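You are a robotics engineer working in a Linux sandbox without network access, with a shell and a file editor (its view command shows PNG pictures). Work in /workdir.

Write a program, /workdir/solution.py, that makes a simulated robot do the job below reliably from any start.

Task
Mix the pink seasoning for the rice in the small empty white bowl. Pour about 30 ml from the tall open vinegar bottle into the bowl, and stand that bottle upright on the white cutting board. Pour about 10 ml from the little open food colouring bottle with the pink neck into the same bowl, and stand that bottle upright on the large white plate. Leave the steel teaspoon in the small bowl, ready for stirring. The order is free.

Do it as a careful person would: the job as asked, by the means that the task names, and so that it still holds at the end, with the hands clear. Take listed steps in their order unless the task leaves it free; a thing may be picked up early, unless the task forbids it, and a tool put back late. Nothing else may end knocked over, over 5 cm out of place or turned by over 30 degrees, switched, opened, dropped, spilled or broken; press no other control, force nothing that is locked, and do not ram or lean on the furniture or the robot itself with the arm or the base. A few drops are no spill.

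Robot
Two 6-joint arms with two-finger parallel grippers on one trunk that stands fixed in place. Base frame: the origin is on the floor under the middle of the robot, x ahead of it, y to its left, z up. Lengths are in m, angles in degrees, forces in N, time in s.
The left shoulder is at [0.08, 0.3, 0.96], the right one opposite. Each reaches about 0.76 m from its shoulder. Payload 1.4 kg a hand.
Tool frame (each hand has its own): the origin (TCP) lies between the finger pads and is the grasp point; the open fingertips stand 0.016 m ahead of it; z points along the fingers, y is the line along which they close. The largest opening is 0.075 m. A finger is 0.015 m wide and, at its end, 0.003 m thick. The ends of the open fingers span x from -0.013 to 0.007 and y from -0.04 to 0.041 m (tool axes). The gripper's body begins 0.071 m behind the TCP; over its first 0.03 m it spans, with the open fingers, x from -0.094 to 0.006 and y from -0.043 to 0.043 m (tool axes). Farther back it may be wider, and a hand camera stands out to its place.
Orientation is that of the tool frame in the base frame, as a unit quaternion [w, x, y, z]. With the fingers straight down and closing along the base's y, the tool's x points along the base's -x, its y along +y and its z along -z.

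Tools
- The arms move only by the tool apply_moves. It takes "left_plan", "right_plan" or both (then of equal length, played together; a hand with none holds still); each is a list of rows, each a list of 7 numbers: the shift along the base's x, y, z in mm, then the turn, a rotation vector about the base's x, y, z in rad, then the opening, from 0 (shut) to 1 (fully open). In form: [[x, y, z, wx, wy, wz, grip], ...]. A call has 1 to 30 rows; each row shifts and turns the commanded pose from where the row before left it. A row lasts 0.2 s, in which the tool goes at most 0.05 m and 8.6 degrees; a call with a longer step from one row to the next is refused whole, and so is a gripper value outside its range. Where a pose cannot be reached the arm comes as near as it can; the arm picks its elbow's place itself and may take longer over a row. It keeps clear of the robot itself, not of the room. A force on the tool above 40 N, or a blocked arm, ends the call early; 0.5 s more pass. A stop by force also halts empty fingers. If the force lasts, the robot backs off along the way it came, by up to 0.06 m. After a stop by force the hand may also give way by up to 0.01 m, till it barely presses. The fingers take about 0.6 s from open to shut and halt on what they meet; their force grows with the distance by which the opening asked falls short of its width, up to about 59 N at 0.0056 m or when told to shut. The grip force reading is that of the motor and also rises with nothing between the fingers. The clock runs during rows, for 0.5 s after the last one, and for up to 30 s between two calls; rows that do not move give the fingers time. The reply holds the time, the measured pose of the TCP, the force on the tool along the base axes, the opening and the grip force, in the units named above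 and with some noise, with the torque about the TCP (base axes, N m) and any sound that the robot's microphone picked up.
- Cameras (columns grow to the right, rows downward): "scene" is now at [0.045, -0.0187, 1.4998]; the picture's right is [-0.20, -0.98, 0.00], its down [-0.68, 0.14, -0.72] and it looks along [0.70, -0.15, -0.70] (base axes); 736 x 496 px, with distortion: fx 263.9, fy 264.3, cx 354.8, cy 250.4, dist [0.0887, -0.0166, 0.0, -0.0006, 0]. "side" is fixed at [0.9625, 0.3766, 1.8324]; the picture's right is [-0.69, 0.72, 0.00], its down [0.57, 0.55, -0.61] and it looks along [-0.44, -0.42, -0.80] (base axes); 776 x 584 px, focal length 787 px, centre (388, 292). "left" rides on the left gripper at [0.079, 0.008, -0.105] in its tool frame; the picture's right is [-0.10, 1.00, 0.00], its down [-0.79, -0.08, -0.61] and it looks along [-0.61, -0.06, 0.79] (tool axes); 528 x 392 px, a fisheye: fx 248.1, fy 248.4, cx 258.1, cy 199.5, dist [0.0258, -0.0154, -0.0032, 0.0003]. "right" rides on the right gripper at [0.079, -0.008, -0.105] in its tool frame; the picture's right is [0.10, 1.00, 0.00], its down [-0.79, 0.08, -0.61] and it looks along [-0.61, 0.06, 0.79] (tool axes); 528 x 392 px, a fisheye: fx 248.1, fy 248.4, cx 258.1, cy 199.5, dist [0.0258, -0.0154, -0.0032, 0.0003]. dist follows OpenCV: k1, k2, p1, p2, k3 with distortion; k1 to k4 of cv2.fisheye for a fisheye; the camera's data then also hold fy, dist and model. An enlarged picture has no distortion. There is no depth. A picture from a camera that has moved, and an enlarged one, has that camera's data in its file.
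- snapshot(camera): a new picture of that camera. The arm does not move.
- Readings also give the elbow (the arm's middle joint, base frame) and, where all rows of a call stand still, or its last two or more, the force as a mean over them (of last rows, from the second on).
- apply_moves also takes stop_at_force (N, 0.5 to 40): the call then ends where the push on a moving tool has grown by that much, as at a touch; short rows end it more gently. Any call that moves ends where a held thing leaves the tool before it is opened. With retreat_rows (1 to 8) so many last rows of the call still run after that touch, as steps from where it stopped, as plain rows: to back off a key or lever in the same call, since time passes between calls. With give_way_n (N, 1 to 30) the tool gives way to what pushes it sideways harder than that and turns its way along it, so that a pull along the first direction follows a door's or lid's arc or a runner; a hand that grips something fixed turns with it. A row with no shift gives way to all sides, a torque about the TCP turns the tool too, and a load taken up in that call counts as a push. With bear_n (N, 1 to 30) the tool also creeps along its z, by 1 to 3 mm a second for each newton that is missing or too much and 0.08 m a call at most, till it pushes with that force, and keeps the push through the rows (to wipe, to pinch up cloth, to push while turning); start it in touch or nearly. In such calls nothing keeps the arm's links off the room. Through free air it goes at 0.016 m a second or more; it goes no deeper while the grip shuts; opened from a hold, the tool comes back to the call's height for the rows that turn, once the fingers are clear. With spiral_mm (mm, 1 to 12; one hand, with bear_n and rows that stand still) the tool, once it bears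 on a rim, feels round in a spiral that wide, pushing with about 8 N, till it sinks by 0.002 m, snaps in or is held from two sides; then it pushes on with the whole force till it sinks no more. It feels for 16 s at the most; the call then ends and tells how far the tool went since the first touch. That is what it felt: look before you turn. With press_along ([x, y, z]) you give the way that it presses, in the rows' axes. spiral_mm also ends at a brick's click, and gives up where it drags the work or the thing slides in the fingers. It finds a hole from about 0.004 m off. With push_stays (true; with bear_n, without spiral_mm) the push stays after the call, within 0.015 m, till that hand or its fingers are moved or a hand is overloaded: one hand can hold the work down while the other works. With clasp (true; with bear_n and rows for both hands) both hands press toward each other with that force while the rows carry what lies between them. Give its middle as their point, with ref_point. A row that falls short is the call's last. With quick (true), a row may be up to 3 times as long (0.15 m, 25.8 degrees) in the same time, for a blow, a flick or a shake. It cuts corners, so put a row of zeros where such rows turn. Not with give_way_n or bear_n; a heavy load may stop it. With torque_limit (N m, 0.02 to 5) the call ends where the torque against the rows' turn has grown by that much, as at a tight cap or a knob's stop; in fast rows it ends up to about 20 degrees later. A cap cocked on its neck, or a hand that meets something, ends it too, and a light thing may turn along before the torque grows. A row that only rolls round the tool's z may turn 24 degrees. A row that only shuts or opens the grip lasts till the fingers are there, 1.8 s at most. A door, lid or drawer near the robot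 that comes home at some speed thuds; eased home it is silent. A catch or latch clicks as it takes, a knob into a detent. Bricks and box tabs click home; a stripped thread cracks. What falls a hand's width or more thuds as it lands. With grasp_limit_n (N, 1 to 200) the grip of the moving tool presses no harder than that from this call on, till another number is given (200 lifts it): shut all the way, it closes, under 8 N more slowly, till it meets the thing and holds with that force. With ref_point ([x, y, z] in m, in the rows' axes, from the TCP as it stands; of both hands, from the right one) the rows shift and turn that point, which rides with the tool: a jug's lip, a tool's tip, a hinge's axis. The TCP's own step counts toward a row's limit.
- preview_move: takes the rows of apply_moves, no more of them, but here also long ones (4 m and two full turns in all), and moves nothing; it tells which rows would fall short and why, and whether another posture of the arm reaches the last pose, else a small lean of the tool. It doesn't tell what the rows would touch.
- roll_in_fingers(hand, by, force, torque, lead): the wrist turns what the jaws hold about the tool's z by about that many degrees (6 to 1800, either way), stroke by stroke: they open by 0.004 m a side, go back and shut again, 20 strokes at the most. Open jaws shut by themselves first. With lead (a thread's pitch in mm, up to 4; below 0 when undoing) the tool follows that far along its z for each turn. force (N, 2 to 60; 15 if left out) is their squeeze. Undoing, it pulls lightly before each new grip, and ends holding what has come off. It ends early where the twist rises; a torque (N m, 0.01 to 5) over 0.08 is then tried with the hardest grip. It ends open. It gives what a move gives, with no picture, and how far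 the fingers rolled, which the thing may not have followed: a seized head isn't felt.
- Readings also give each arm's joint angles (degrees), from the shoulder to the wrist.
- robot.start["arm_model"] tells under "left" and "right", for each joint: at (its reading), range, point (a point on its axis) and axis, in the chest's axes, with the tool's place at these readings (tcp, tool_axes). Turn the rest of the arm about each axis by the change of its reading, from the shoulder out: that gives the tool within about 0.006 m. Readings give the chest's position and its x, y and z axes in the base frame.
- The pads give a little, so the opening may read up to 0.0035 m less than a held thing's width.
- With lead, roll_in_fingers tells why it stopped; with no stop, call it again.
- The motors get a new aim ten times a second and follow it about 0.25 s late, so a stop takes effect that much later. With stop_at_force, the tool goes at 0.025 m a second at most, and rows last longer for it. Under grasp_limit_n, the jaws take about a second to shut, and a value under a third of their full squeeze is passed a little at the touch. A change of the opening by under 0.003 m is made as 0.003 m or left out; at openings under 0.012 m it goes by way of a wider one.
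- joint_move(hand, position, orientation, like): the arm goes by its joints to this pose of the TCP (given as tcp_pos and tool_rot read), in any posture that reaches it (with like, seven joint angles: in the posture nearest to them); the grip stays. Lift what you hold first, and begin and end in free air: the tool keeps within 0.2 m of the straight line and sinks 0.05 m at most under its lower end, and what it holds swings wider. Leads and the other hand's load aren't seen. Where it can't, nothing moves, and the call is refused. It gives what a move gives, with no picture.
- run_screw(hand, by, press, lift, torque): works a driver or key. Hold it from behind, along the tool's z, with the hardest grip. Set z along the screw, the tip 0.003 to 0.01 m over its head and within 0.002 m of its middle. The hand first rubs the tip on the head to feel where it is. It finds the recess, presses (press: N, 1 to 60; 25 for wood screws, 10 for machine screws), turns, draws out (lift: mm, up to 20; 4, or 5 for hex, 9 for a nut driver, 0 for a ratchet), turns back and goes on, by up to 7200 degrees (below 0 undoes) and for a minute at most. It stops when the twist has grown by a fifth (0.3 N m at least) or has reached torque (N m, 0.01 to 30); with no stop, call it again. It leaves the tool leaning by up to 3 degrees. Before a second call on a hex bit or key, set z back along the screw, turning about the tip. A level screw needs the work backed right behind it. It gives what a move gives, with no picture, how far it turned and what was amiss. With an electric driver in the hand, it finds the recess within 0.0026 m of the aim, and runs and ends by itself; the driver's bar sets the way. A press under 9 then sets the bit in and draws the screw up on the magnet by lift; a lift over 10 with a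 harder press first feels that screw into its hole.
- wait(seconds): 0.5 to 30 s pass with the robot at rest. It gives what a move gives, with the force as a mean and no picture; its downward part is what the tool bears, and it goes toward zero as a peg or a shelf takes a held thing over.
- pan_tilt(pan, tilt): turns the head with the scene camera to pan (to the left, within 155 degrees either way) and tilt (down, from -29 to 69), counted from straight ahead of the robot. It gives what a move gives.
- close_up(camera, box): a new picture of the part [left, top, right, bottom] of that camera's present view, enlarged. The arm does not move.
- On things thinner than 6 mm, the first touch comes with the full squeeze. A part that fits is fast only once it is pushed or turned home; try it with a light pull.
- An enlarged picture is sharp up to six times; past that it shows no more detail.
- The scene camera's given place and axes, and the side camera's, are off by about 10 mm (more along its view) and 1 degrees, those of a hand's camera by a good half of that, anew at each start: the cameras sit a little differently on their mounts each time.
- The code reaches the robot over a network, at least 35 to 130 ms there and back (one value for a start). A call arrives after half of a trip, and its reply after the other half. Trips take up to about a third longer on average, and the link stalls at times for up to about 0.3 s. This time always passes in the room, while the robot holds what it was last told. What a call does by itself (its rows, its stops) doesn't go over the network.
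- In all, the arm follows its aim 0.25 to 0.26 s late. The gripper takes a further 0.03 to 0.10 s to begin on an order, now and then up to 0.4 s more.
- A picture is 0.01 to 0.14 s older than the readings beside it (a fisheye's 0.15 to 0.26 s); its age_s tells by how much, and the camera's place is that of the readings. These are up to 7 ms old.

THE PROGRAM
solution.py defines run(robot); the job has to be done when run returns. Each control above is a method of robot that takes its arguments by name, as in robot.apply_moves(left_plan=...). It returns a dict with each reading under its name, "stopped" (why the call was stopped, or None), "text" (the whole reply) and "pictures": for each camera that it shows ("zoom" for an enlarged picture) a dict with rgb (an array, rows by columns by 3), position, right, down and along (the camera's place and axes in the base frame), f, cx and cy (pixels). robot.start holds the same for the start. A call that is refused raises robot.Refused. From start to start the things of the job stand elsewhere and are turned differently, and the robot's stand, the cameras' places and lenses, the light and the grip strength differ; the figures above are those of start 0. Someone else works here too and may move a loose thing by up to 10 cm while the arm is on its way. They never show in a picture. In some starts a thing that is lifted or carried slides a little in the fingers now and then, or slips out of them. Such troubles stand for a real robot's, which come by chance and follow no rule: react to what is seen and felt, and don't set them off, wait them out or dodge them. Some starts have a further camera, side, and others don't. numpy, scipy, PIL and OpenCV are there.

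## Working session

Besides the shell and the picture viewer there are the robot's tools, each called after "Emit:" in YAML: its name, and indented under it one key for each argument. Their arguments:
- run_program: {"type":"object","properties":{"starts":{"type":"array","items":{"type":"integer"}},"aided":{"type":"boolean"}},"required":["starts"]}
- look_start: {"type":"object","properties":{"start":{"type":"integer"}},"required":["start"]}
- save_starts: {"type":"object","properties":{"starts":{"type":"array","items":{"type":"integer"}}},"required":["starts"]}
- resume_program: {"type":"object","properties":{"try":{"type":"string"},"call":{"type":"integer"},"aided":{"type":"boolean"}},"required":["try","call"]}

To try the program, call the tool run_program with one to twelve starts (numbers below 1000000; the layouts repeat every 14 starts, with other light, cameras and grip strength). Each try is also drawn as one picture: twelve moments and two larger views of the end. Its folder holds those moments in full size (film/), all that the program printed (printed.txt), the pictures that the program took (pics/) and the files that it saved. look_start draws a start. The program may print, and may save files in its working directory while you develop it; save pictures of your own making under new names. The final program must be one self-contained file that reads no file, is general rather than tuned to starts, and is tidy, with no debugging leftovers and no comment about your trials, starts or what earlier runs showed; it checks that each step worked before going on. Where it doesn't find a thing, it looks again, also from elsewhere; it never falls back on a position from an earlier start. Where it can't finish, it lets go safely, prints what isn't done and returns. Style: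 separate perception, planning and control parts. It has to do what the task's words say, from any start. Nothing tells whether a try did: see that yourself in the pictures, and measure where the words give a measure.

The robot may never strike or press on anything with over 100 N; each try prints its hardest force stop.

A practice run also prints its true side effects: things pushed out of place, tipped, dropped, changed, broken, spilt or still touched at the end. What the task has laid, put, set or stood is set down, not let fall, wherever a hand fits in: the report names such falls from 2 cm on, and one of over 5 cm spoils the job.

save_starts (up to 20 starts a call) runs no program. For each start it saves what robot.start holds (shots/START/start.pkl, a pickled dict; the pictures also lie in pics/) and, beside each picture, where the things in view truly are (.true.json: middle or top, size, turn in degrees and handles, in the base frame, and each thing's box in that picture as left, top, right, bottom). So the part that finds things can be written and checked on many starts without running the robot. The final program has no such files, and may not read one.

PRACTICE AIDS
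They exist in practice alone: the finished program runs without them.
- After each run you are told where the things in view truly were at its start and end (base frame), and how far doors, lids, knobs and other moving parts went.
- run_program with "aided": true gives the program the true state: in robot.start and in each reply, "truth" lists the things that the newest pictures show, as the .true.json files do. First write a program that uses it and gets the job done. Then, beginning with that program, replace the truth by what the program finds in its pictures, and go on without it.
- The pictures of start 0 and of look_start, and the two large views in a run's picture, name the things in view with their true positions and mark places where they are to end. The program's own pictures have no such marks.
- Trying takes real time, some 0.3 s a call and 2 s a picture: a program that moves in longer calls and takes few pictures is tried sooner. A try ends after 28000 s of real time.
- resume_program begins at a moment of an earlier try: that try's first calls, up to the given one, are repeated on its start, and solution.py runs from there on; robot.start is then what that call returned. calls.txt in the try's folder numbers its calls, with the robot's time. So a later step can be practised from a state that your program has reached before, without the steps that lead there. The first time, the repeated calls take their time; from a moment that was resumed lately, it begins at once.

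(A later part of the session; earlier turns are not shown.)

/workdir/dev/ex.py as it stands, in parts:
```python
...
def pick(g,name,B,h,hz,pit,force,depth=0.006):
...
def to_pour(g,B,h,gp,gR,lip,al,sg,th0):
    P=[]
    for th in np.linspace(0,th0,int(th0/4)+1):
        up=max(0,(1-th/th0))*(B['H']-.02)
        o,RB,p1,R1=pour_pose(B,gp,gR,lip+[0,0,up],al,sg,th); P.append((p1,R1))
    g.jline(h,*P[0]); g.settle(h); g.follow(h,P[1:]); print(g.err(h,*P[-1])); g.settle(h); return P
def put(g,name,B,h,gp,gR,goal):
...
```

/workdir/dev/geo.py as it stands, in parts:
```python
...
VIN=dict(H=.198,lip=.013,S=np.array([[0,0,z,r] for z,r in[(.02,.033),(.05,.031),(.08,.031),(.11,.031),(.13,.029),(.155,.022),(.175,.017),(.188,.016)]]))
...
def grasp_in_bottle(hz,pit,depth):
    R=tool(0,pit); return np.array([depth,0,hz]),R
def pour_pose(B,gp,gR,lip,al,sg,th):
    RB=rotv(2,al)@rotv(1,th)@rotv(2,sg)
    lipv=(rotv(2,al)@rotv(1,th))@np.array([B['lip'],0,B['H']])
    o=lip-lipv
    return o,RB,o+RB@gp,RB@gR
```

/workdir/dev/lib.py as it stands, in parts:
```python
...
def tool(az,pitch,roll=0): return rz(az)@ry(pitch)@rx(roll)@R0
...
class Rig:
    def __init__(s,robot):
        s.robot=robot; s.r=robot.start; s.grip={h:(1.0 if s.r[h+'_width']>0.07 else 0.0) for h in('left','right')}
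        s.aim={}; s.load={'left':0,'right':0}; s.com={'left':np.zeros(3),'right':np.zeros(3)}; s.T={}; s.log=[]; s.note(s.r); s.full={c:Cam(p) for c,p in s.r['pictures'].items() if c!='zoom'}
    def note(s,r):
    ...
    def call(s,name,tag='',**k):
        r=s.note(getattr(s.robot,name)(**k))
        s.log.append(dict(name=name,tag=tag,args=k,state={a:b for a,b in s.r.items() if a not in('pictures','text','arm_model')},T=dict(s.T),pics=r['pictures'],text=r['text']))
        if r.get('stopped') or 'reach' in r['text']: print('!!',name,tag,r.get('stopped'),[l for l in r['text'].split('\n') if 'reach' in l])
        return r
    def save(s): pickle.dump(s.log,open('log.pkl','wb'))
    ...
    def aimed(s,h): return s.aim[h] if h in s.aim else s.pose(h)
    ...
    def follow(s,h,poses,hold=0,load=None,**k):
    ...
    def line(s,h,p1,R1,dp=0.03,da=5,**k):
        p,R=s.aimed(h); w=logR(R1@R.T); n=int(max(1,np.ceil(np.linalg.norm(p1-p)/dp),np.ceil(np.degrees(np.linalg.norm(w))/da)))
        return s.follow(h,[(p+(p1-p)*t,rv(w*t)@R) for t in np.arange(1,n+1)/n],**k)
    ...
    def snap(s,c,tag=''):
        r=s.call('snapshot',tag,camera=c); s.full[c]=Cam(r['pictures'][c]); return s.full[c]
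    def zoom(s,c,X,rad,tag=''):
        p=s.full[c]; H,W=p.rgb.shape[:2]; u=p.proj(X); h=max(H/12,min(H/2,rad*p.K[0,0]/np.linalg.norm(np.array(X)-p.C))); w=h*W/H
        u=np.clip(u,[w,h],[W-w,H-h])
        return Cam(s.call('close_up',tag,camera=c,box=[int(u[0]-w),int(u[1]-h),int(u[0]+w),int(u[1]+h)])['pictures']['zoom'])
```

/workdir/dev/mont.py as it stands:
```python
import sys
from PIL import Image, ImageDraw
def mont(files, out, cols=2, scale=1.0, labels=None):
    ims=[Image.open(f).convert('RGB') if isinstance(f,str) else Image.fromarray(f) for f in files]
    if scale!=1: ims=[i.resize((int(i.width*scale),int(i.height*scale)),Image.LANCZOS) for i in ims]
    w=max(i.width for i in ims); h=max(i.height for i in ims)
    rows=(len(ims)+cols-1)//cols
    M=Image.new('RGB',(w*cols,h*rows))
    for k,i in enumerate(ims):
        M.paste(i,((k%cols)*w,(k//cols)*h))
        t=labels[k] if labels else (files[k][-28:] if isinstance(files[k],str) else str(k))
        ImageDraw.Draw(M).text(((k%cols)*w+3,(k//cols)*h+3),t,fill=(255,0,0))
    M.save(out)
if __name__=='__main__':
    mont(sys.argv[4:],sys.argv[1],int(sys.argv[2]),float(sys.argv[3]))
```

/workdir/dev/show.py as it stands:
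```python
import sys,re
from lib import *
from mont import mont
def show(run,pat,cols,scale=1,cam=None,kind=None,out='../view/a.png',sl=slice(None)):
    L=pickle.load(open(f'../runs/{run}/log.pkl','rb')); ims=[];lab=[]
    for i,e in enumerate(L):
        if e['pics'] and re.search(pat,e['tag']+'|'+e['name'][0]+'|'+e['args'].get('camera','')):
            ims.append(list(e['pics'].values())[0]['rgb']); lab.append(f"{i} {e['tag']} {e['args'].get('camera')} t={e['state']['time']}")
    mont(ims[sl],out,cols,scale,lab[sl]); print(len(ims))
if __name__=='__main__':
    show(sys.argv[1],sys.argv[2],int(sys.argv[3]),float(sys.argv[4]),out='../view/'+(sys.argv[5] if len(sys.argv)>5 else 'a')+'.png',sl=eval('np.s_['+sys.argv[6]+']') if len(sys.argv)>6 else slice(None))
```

View /workdir/view/a.png

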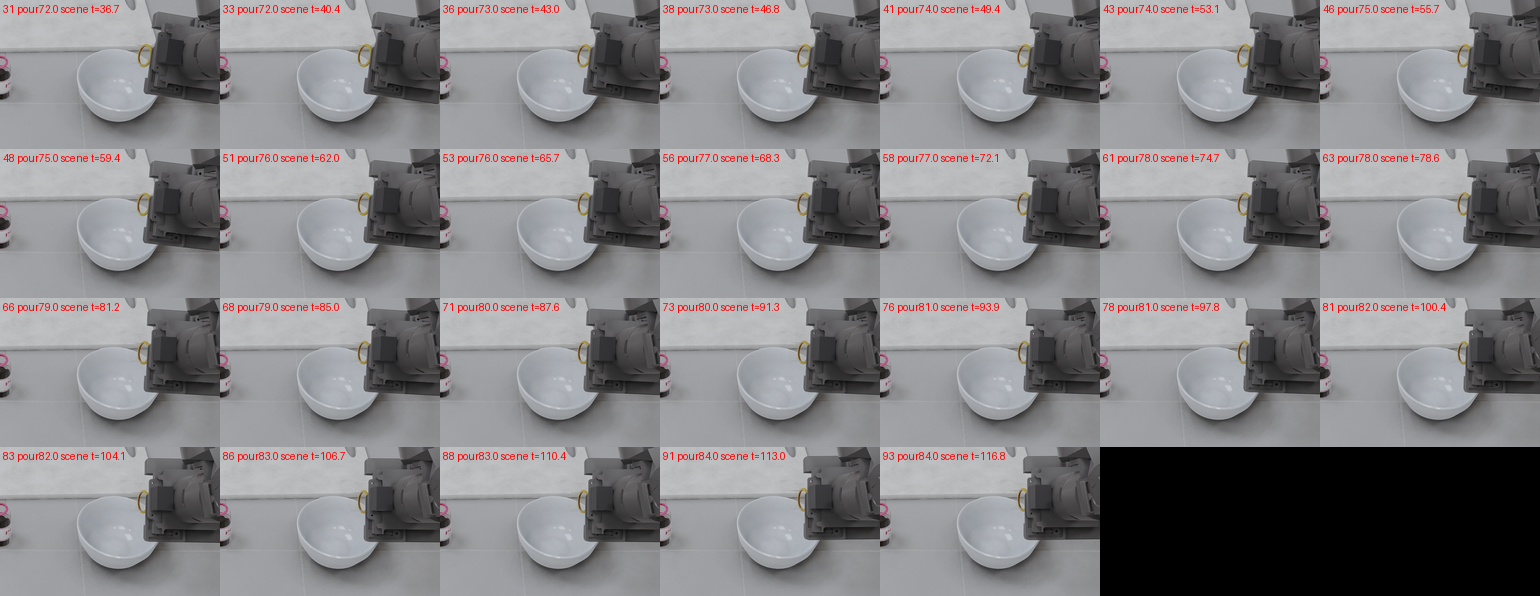

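View /workdir/view/b.png

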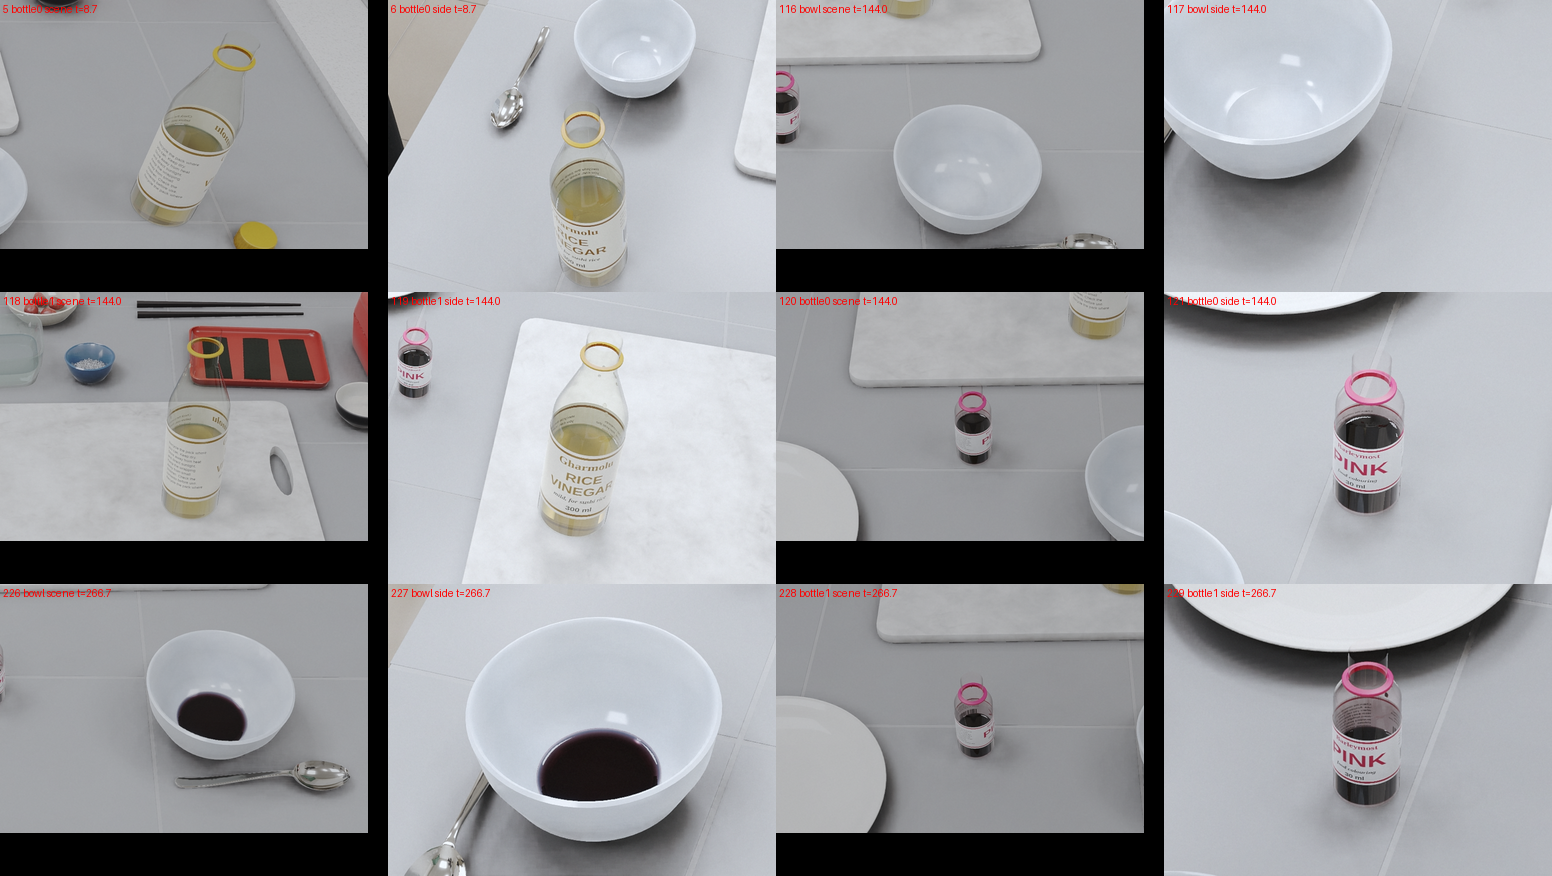

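```bash
cd /workdir/dev; python3 show.py 009_start3 'pour.*\|s\|right|end' 5 0.6 a '[0,1,6,7,8,9,10,11,12,13]' 2>&1 | tail -1; python3 - <<'E'
import pickle
L=pickle.load(open('../runs/009_start3/log.pkl','rb'))
print(L[-1]['T'].keys())
for k in('small rice bowl','rice vinegar bottle','food colouring bottle'): print(L[-1]['T'][k])
print(L[-3]['text'][:1500])
E
python3 show.py 009_start3 'pour.*\|s\|right|end' 4 0.7 a '6:'; python3 show.py 009_start3 'pour.*\|c\|side' 7 0.28 b '6:'
```

```text
TypeError: list indices must be integers or slices, not list
dict_keys(['rice vinegar bottle', 'small rice bowl', 'board_top', 'food colouring bottle', 'serving plate_top', 'teaspoon', 'serving plate', 'vinegar cap', 'right unit drawer', 'colouring cap', 'right middle cupboard door', 'dip dish', 'white board', 'lunch box catch', 'salt dish', 'nori strip', 'nori tray', 'glass water dish', 'rice spoon'])
{'name': 'small rice bowl', 'centre': [0.472, -0.129, 0.93], 'size': [0.118, 0.115, 0.061], 'yaw': 113.0, 'tilt': 0, 'foot_top_z': [0.9, 0.961]}
{'name': 'rice vinegar bottle', 'centre': [0.714, -0.081, 1.01], 'size': [0.058, 0.058, 0.198], 'yaw': 10.0, 'tilt': 0, 'foot_top_z': [0.911, 1.109]}
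{'name': 'food colouring bottle', 'centre': [0.505, 0.062, 0.943], 'size': [0.032, 0.032, 0.086], 'yaw': -6.0, 'tilt': 0, 'foot_top_z': [0.9, 0.986]}
5.35 times; it has an f, cx and cy of its own
14
20
```

View /workdir/view/a.png

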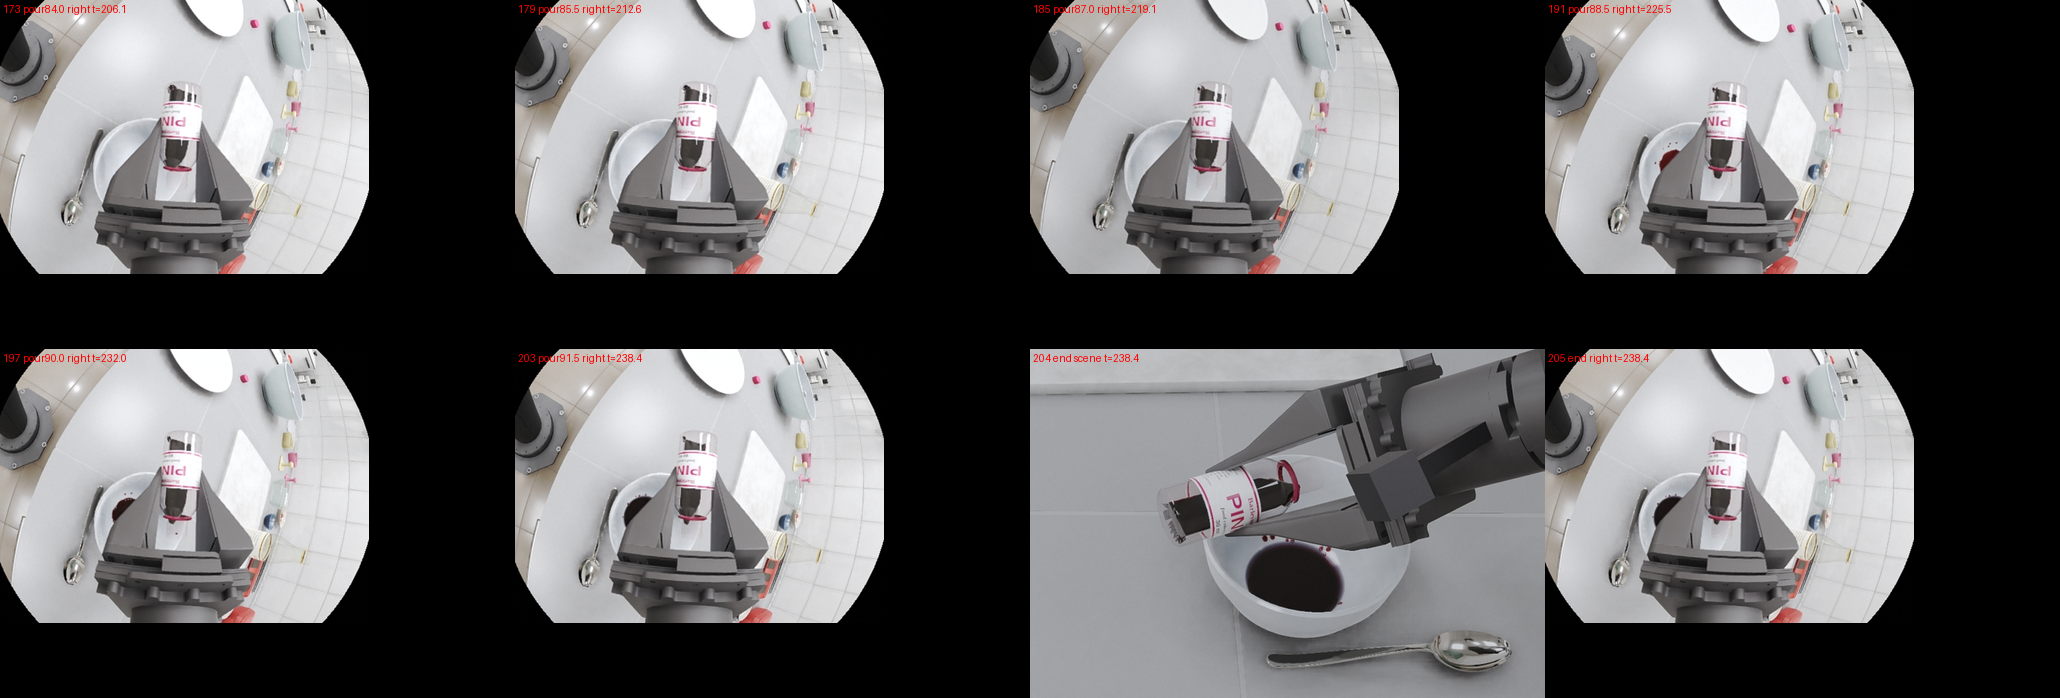

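View /workdir/view/b.png

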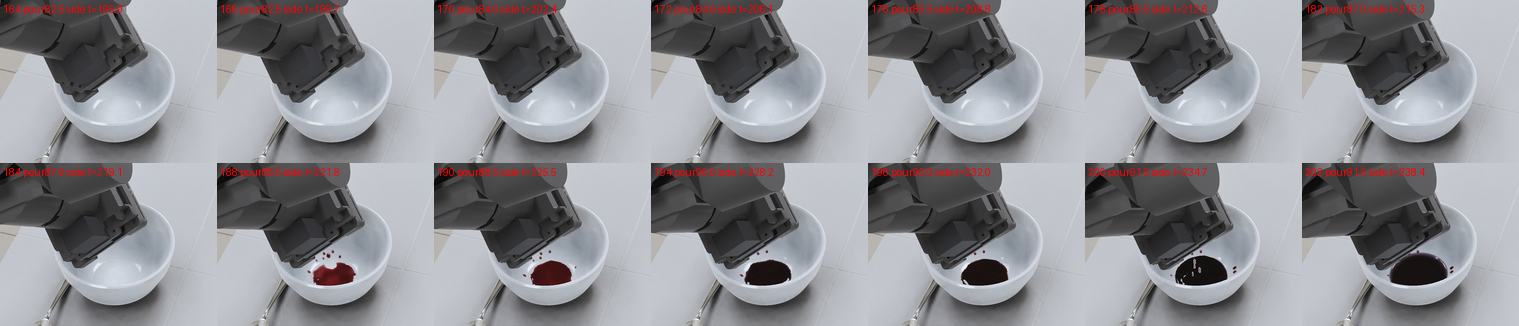

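```bash
cd /workdir; tail -12 runs/009_start3/calls.txt | cut -c1-150; cat > solution.py <<'E'
import sys; sys.path.insert(0,'/workdir/dev')
from ex import *
def run(robot):
    robot.start.update({k:v for k,v in robot.wait(seconds=.5).items() if k!='pictures'})
    g=Rig(robot)
    try:
        g.snap('scene'); g.snap('side')
        name,B,h='rice vinegar bottle',VIN,'right'
        b=np.array(g.T['small rice bowl']['centre'])
        g.zoom('scene',b,.07,'bowl'); g.zoom('side',b,.07,'bowl')
        g.zoom('scene',g.T[name]['centre'],.07,'bottle0'); g.zoom('side',g.T[name]['centre'],.07,'bottle0')
        gp,gR=pick(g,name,B,h,.106,12,200,.006); gp[2]-=.011
        g.follow(h,[g.aimed(h)]*3,load=5.)
        al,sg=100,-45
        lip=np.r_[b[:2]-0.015*rz(al)[:2,0],.961+.045]
        P=to_pour(g,B,h,gp,gR,lip,al,sg,76)
        for th in np.arange(80,90.1,.8):
            o,RB,p1,R1=pour_pose(B,gp,gR,lip,al,sg,th); g.line(h,p1,R1)
            for w in(0,2,2.5):
                if w: g.call('wait',seconds=w)
                g.zoom('scene',b+[0,0,.01],.07,f'pour{th:.1f}')
            g.zoom('side',b+[0,0,.01],.07,f'pour{th:.1f}'); g.snap(h,f'pour{th:.1f}')
            print(round(th,1),g.r['time'],g.err(h,p1,R1),g.T[name]['tilt'],np.array(g.T[name]['centre'])-(o+RB@[0,0,B['H']/2]),g.r[h+'_force'])
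        g.line(h,*P[-1]); g.follow(h,P[::-1]); g.snap(h,'after')
        put(g,name,B,h,gp,gR,np.array([.714,-.081,.911]))
        g.zoom('scene',b,.07,'bowl'); g.zoom('side',b,.07,'bowl')
        g.zoom('scene',g.T[name]['centre'],.07,'bottle1'); g.zoom('side',g.T[name]['centre'],.07,'bottle1')
    finally: g.save()
E
```

```text
219 255.0 s apply_moves
220 256.7 s apply_moves
221 258.5 s apply_moves
222 260.4 s apply_moves
223 260.5 s snapshot
224 260.6 s close_up
225 262.1 s apply_moves
226 266.7 s apply_moves
227 266.9 s close_up
228 267.1 s close_up
229 267.3 s close_up
230 267.4 s close_up
```

Emit:
resume_program:
  try: "009_start3"
  call: 226
  aided: true

```text
start 3: the program ran to its end; ended at 419 s after 158 calls; force stops 0; side effects: small bowl was pushed out of place; picture: runs/010_start3/film.png
truly, at the start (base frame, m): rice vinegar bottle middle [0.547, -0.33, 0.999], turned -12.0 degrees; small rice bowl middle [0.524, -0.128, 0.93], turned 158.0 degrees; board top [0.765, -0.02, 0.911], turned -88.0 degrees; food colouring bottle middle [0.546, 0.04, 0.943], turned -7.0 degrees; serving plate top [0.445, 0.232, 0.906], turned 112.0 degrees; teaspoon middle [0.418, -0.164, 0.907], turned -89.0 degrees; serving plate middle [0.445, 0.232, 0.91], turned 112.0 degrees; vinegar cap middle [0.5, -0.4, 0.908], turned -90.0 degrees; right unit drawer middle [0.577, -0.3, 0.78], slid to 0.0 (shut 0.0, open 0.475); colouring cap middle [0.6, 0.33, 0.908], turned -90.0 degrees; right middle cupboard door middle [0.379, 0.176, 0.51], turned to 0.0 degrees (shut 0.0, open 108.0)
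truly, at the end (base frame, m): rice vinegar bottle middle [0.711, -0.081, 1.01], turned 7.0 degrees; small rice bowl middle [0.471, -0.101, 0.93], turned 126.0 degrees; board top [0.765, -0.02, 0.911], turned -88.0 degrees; food colouring bottle middle [0.505, 0.062, 0.943], turned -6.0 degrees; serving plate top [0.445, 0.232, 0.906], turned 112.0 degrees; teaspoon middle [0.418, -0.164, 0.907], turned -89.0 degrees; vinegar cap middle [0.5, -0.4, 0.908], turned -90.0 degrees
truly, parts that move: right unit drawer slides from 0 (shut) to 475 (open) mm: 0 at the start, 0 to 0 on the way, 0 at the end; right middle cupboard door turns from 0 (shut) to 108 (open) degrees: 0 at the start, 0 to 0 on the way, 0 at the end; lunch box catch turns from 0 (shut) to 100 (open) degrees: 0 at the start, 0 to 0 on the way, 0 at the end
198], 'yaw': 10.0, 'tilt': 1, 'foot_top_z': [0.911, 1.11]}
loaded [ 1.8  1.1  5.2  0.1 -0.7  0.3] {'name': 'rice vinegar bottle', 'centre': [0.715, -0.083, 1.01], 'size': [0.058, 0.058, 0.198], 'yaw': 10.0, 'tilt': 1, 'foot_top_z': [0.911, 1.11]}
0.02 [ -0.6   0.4 -14.2  -0.5   1.2   0.3] 0.0557 [-6.7, -2.4, -8.1] [0.91, 1.111] 2
0.04 [ -0.7   0.4 -15.7  -0.6   1.5   0.3] 0.0557 [5.1, 2.1, -4.1] [0.928, 1.13] 3
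0.1 [-1.1 -0.4 -3.8 -0.3  0.5  0.3] 0.0557 [-15.3, -6.2, -9.5] [1.002, 1.203] 2
[-0.2 -2.4  8.6  0.3 -1.1 -0.6]
80.0 304.0 [-1.8 -0.3 -4.   0.1  0.1  0.4] 76 [-0.0069 -0.001  -0.0076] [-1.7, -0.8, -4.4]
80.8 311.2 [-1.8  0.  -4.1  0.2  0.1  0. ] 76 [-0.0069 -0.0009 -0.008 ] [-2.7, -1.2, -5.5]
81.6 318.4 [-2.   0.2 -4.5  0.1  0.  -0.1] 77 [-0.0069 -0.0009 -0.0074] [-2.1, -2.1, -4.4]
82.4 325.6 [-2.3  1.  -3.8 -0.2 -0.1 -0.1] 78 [-0.0079  0.0001 -0.0068] [-2.3, -0.9, -3.8]
83.2 333.0 [-2.1  0.6 -3.8 -0.   0.3  0.1] 79 [-0.0079  0.0001 -0.0072] [-4.2, -2.3, -4.4]
84.0 340.1 [-1.6  0.  -4.3  0.4  0.3 -0. ] 79 [-0.0069 -0.0009 -0.0076] [-2.2, -1.1, -4.3]
84.8 347.3 [-1.9 -0.4 -4.3  0.3  0.2 -0.1] 80 [-0.0069 -0.001  -0.008 ] [-1.6, -1.1, -4.6]
85.6 354.6 [-2.   0.  -4.3 -0.   0.4  0.2] 81 [-0.0069 -0.001  -0.0084] [-0.3, 0.0, -4.4]
86.4 361.8 [-1.6 -0.9 -4.5 -0.1  0.3  0.2] 82 [-0.0069 -0.0011 -0.0088] [-2.5, -0.8, -5.6]
87.2 369.1 [-1.4  0.4 -3.3  0.   0.4 -0. ] 83 [-0.0069 -0.0002 -0.0071] [-3.2, -2.2, -5.0]
88.0 376.3 [-1.4 -0.1 -3.6 -0.1  0.4  0.1] 84 [-0.0069 -0.0003 -0.0075] [-0.6, -1.1, -3.0]
88.8 383.6 [-1.7 -0.3 -3.8 -0.1  0.4  0.2] 85 [-0.0068 -0.0005 -0.0079] [-0.1, -1.6, -3.7]
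89.6 390.8 [-2.2 -0.3 -3.9 -0.1  0.4  0. ] 85 [-0.0068 -0.0006 -0.0083] [-3.3, -1.6, -5.2]
{'name': 'rice vinegar bottle', 'centre': [0.712, -0.086, 1.024], 'size': [0.058, 0.058, 0.198], 'yaw': 7.0, 'tilt': 3, 'foot_top_z': [0.923, 1.124]} [-1.7, -1.0, -5.9]
[-0.1  0.2 20.4  0.  -0.1  0.3] [8.9, 3.1, -2.5] [0.923, 1.124] 3
[-0.9 -0.1 14.6 -0.2  0.2  0.3] [4.4, 1.2, -2.8] [0.918, 1.118] 2
[-0.8 -0.1 13.8 -0.1  0.1  0.2] [7.7, 2.6, -2.9] [0.917, 1.117] 2
[-1.1 -0.1  9.7 -0.1  0.1  0.2] [10.1, 3.2, -1.7] [0.913, 1.113] 2
[-1.1 -0.   7.1  0.  -0.1  0.3] [4.1, 0.2, -3.2] [0.911, 1.111] 3
[-0.7  0.3  7.2  0.1 -0.4  0.3] [4.7, 1.5, -3.1] [0.91, 1.112] 3
unloaded [-1.4  0.6  5.   0.  -0.1  0.3] {'name': 'rice vinegar bottle', 'centre': [0.71, -0.086, 1.011], 'size': [0.058, 0.058, 0.198], 'yaw': 7.0, 'tilt': 3, 'foot_top_z': [0.91, 1.111]}
open [-1.3  0.2  4.6 -0.  -0.2  0.2]
```

```bash
cd /workdir/dev; python3 show.py 010_start3 'pour.*\|c\|scene' 6 0.35 a '15:'; python3 show.py 010_start3 'bowl|bottle' 4 0.55 b
```

```text
39
8
```

View /workdir/view/a.png

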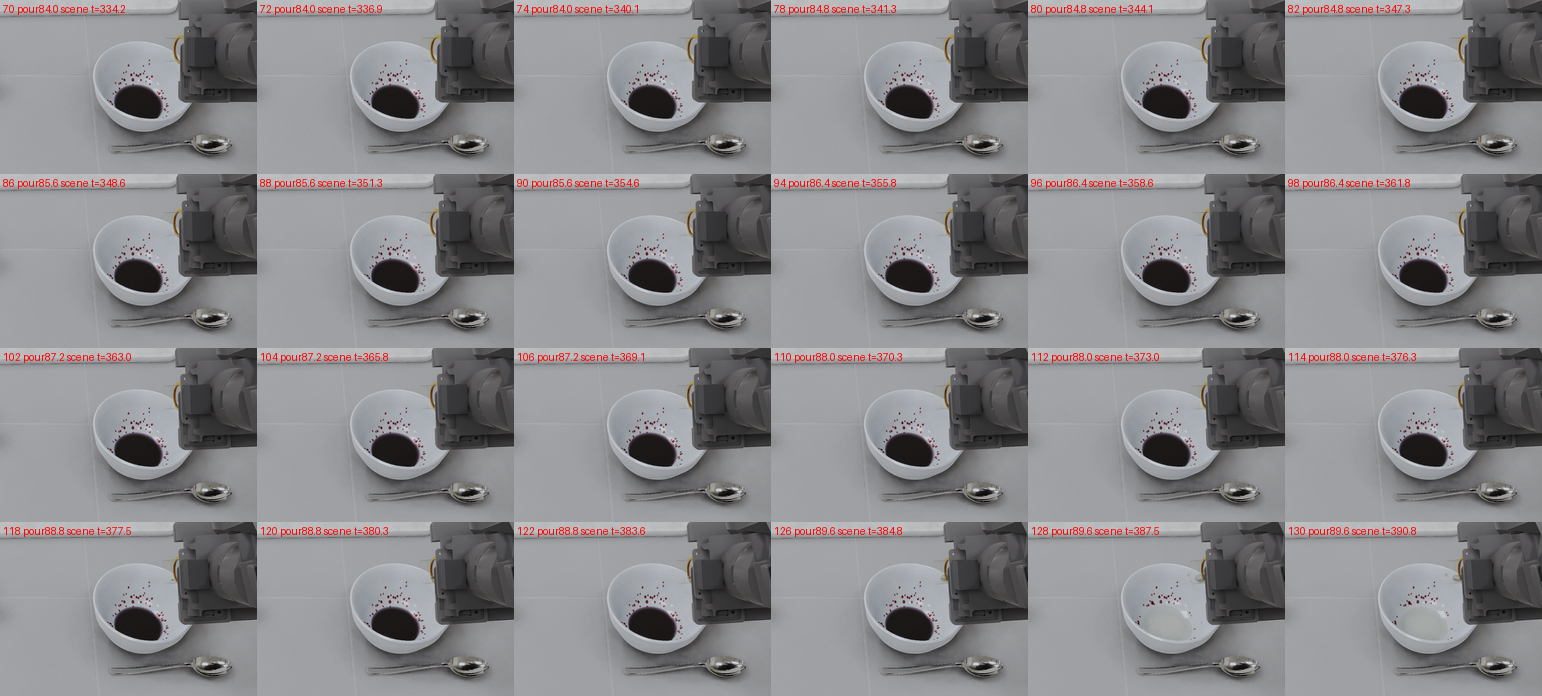

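View /workdir/view/b.png

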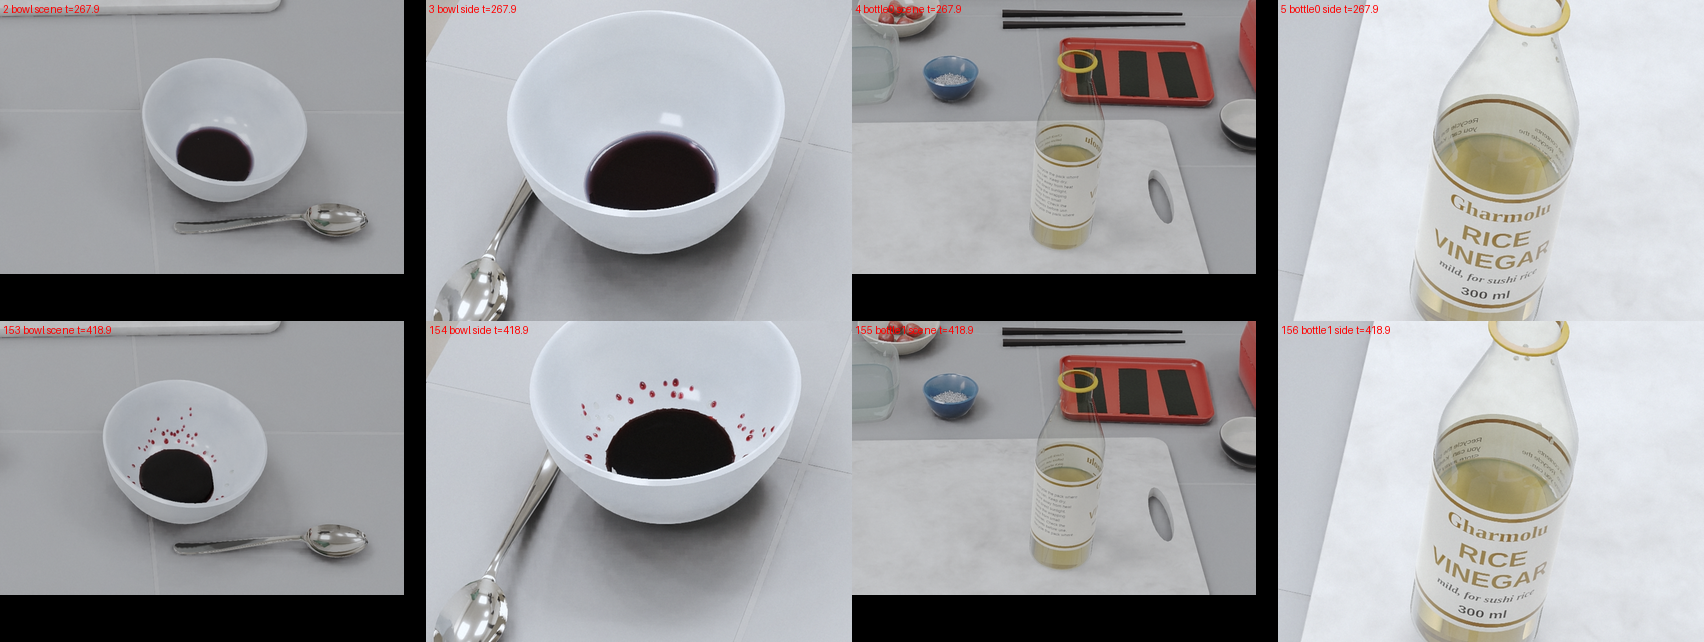

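```bash
cd /workdir; sed -n '1,3p;350,364p' runs/010_start3/calls.txt | cut -c1-150; wc -l runs/010_start3/calls.txt; cd dev; python3 show.py 010_start3 'pour89.6' 3 0.7 a
```

```text
1 1.4 s apply_moves
2 4.4 s apply_moves
3 7.5 s apply_moves
350 383.7 s close_up
351 383.8 s close_up
352 383.9 s snapshot
353 384.8 s apply_moves
354 384.9 s close_up
355 387.5 s wait
356 387.6 s close_up
357 390.8 s wait
358 390.9 s close_up
359 391.0 s close_up
360 391.2 s snapshot
361 392.4 s apply_moves
362 397.1 s apply_moves
363 397.2 s snapshot
364 399.8 s apply_moves
384 runs/010_start3/calls.txt
5
```

View /workdir/view/a.png

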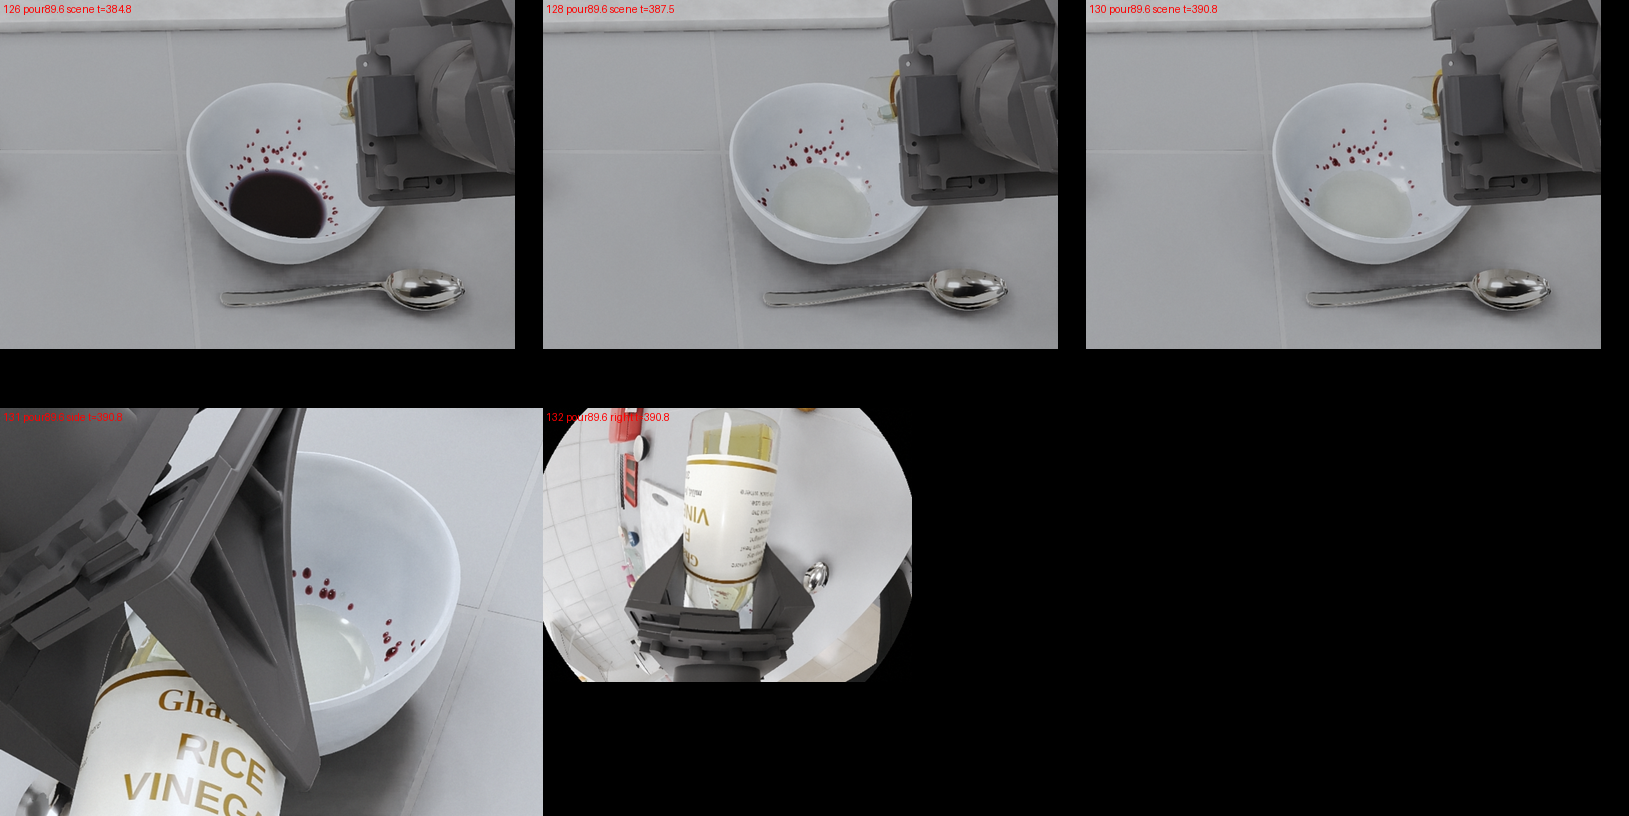

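```bash
cd /workdir; cat > solution.py <<'E'
import sys; sys.path.insert(0,'/workdir/dev')
from ex import *
def run(robot):
    robot.start.update({k:v for k,v in robot.wait(seconds=.5).items() if k!='pictures'})
    g=Rig(robot)
    try:
        g.snap('scene'); g.snap('side')
        name,B,h='rice vinegar bottle',VIN,'right'
        gp,gR=grasp_in_bottle(.106,12,.006); g.com[h]=gR.T@(np.array([0,0,B['H']*.4])-gp); gp[2]-=.011; g.load[h]=5.; g.grip[h]=0
        al,sg=100,-45
        lip=np.r_[np.array([.472,-.129])-0.015*rz(al)[:2,0],.961+.045]
        g.aim[h]=pour_pose(B,gp,gR,lip,al,sg,89.6)[2:]
        b=np.array(g.T['small rice bowl']['centre'])
        lip=np.r_[b[:2]-0.012*rz(al)[:2,0]+[.005,0],.961+.045]
        def go(th,**k):
            o,RB,p1,R1=pour_pose(B,gp,gR,lip,al,sg,th); g.line(h,p1,R1,dp=.008,da=1.5,**k)
            print(round(th,1),g.r['time'],g.err(h,p1,R1),g.T[name]['tilt'])
        go(86)
        for th in (90.4,91.2,92,92.8,93.6,94.4,96):
            for w in(0,1,2):
                if w: g.call('wait',seconds=w)
                g.zoom('scene',b+[0,0,.01],.07,f'rest{th:.1f}')
            g.zoom('side',b+[0,0,.01],.07,f'rest{th:.1f}')
            go(th)
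            for w in(0,.5,1,2):
                if w: g.call('wait',seconds=w)
                g.zoom('scene',b+[0,0,.01],.07,f'pour{th:.1f}')
            go(th-4)
        for w in(0,1,2,5,10):
            if w: g.call('wait',seconds=w)
            g.zoom('scene',b+[0,0,.01],.07,f'restend')
        g.follow(h,[pour_pose(B,gp,gR,lip+[0,0,(1-t/90)*.18],al,sg,t)[2:] for t in np.arange(88,-1,-4.)])
        g.line(h,np.array([.55,-.35,1.1]),tool(0,12)); g.call('wait',seconds=4)
        g.zoom('scene',b,.07,'bowl'); g.zoom('side',b,.07,'bowl')
        put(g,name,B,h,gp,gR,np.array([.55,-.32,.9]))
        g.zoom('scene',b,.07,'bowl'); g.zoom('side',b,.07,'bowl')
        g.zoom('scene',g.T[name]['centre'],.07,'bottle1'); g.zoom('side',g.T[name]['centre'],.07,'bottle1')
    finally: g.save()
E
```

```text
(no output)
```

Emit:
resume_program:
  try: "010_start3"
  call: 357
  aided: true

```text
start 3: the program ran to its end; ended at 539 s after 145 calls; force stops 0; side effects: small bowl was pushed out of place; picture: runs/011_start3/film.png
truly, at the start (base frame, m): rice vinegar bottle middle [0.547, -0.33, 0.999], turned -12.0 degrees; small rice bowl middle [0.524, -0.128, 0.93], turned 158.0 degrees; board top [0.765, -0.02, 0.911], turned -88.0 degrees; food colouring bottle middle [0.546, 0.04, 0.943], turned -7.0 degrees; serving plate top [0.445, 0.232, 0.906], turned 112.0 degrees; teaspoon middle [0.418, -0.164, 0.907], turned -89.0 degrees; serving plate middle [0.445, 0.232, 0.91], turned 112.0 degrees; vinegar cap middle [0.5, -0.4, 0.908], turned -90.0 degrees; right unit drawer middle [0.577, -0.3, 0.78], slid to 0.0 (shut 0.0, open 0.475); colouring cap middle [0.6, 0.33, 0.908], turned -90.0 degrees; right middle cupboard door middle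 [0.379, 0.176, 0.51], turned to 0.0 degrees (shut 0.0, open 108.0)
truly, at the end (base frame, m): rice vinegar bottle middle [0.554, -0.318, 0.999], turned -12.0 degrees; small rice bowl middle [0.474, -0.132, 0.93], turned 122.0 degrees; board top [0.765, -0.02, 0.911], turned -88.0 degrees; food colouring bottle middle [0.505, 0.062, 0.943], turned -6.0 degrees; serving plate top [0.445, 0.232, 0.906], turned 112.0 degrees; teaspoon middle [0.418, -0.164, 0.907], turned -89.0 degrees; vinegar cap middle [0.5, -0.4, 0.908], turned -90.0 degrees
truly, parts that move: right unit drawer slides from 0 (shut) to 475 (open) mm: 0 at the start, 0 to 0 on the way, 0 at the end; right middle cupboard door turns from 0 (shut) to 108 (open) degrees: 0 at the start, 0 to 0 on the way, 0 at the end; lunch box catch turns from 0 (shut) to 100 (open) degrees: 0 at the start, 0 to 0 on the way, 0 at the end; lunch box lid turns from 0 (shut) to 105 (open) degrees: -0 at the start, -0 to -0 on the way, -0 at the end
86 393.2 [-2.8  0.1  0.1 -1.2 -0.2  0.3] 85
90.4 399.2 [-1.5 -0.4 -2.2 -0.  -0.1 -0.1] 88
86.4 406.3 [ 0.2  1.   2.  -1.4 -0.3  0.5] 85
91.2 412.5 [-0.7 -1.3 -2.  -0.1 -0.2 -0.1] 89
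87.2 419.6 [ 0.5  0.5  2.1 -1.  -0.6  0.1] 86
92 425.8 [-1.3 -0.9 -0.6 -0.3 -0.2 -0.4] 90
88 432.9 [ 0.5  1.3  3.5 -1.5 -0.7  0.1] 87
92.8 439.1 [-0.6 -2.2 -0.1 -0.3 -0.6 -0.2] 91
88.8 446.3 [ 0.8  0.5  2.9 -1.3 -0.7  0.2] 88
93.6 452.4 [-0.3 -1.9 -0.4  0.  -0.6 -0.2] 91
89.6 459.6 [ 1.4  0.3  3.4 -1.1 -1.1  0.1] 88
94.4 465.8 [-0.2 -1.5  0.1 -0.3 -0.8 -0.2] 92
90.4 472.8 [ 1.  -0.1  2.8 -1.1 -1.1 -0.2] 89
96 479.1 [ 0.1 -1.2  1.   0.1 -0.9 -0.4] 94
92 486.1 [ 1.8  0.8  5.6 -1.5 -1.5 -0.2] 91
{'name': 'rice vinegar bottle', 'centre': [0.55, -0.322, 1.025], 'size': [0.058, 0.058, 0.198], 'yaw': -12.0, 'tilt': 2, 'foot_top_z': [0.925, 1.125]} [-3.2, -0.8, -2.8]
[ 1.5 -0.7 25.7  0.1 -1.1  0. ] [0.4, -0.3, -0.2] [0.922, 1.123] 2
[ 0.8 -0.3 18.5  0.1 -0.6 -0. ] [0.7, 0.1, 0.8] [0.915, 1.116] 2
[ 1.2 -0.3 15.   0.1 -0.6 -0. ] [-1.5, 0.1, 0.1] [0.912, 1.112] 2
[ 1.6 -0.4 11.1  0.1 -0.6 -0. ] [0.9, -0.6, -0.2] [0.908, 1.108] 2
[ 0.9 -0.3  6.9  0.1 -0.6 -0. ] [-0.4, -0.9, 0.8] [0.904, 1.104] 2
[ 1.5 -0.4  2.8  0.1 -0.8 -0. ] [-0.3, -0.4, 0.3] [0.9, 1.1] 2
[ 3.  -0.3  2.8  0.1 -1.5  0. ] [-0.3, -0.5, 1.4] [0.899, 1.1] 2
unloaded [ 4.1 -0.3  0.8  0.2 -0.6 -0.1] {'name': 'rice vinegar bottle', 'centre': [0.553, -0.322, 1.0], 'size': [0.058, 0.058, 0.198], 'yaw': -12.0, 'tilt': 2, 'foot_top_z': [0.9, 1.1]}
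open [ 3.3 -0.1 -6.6  0.2  0.6 -0.1]
```

```bash
cd /workdir/dev; python3 show.py 011_start3 '(pour|rest).*\|c\|scene' 7 0.3 a; python3 show.py 011_start3 '(rest.*\|c\|side)|bowl|bottle' 5 0.4 b
```

```text
54
13
```

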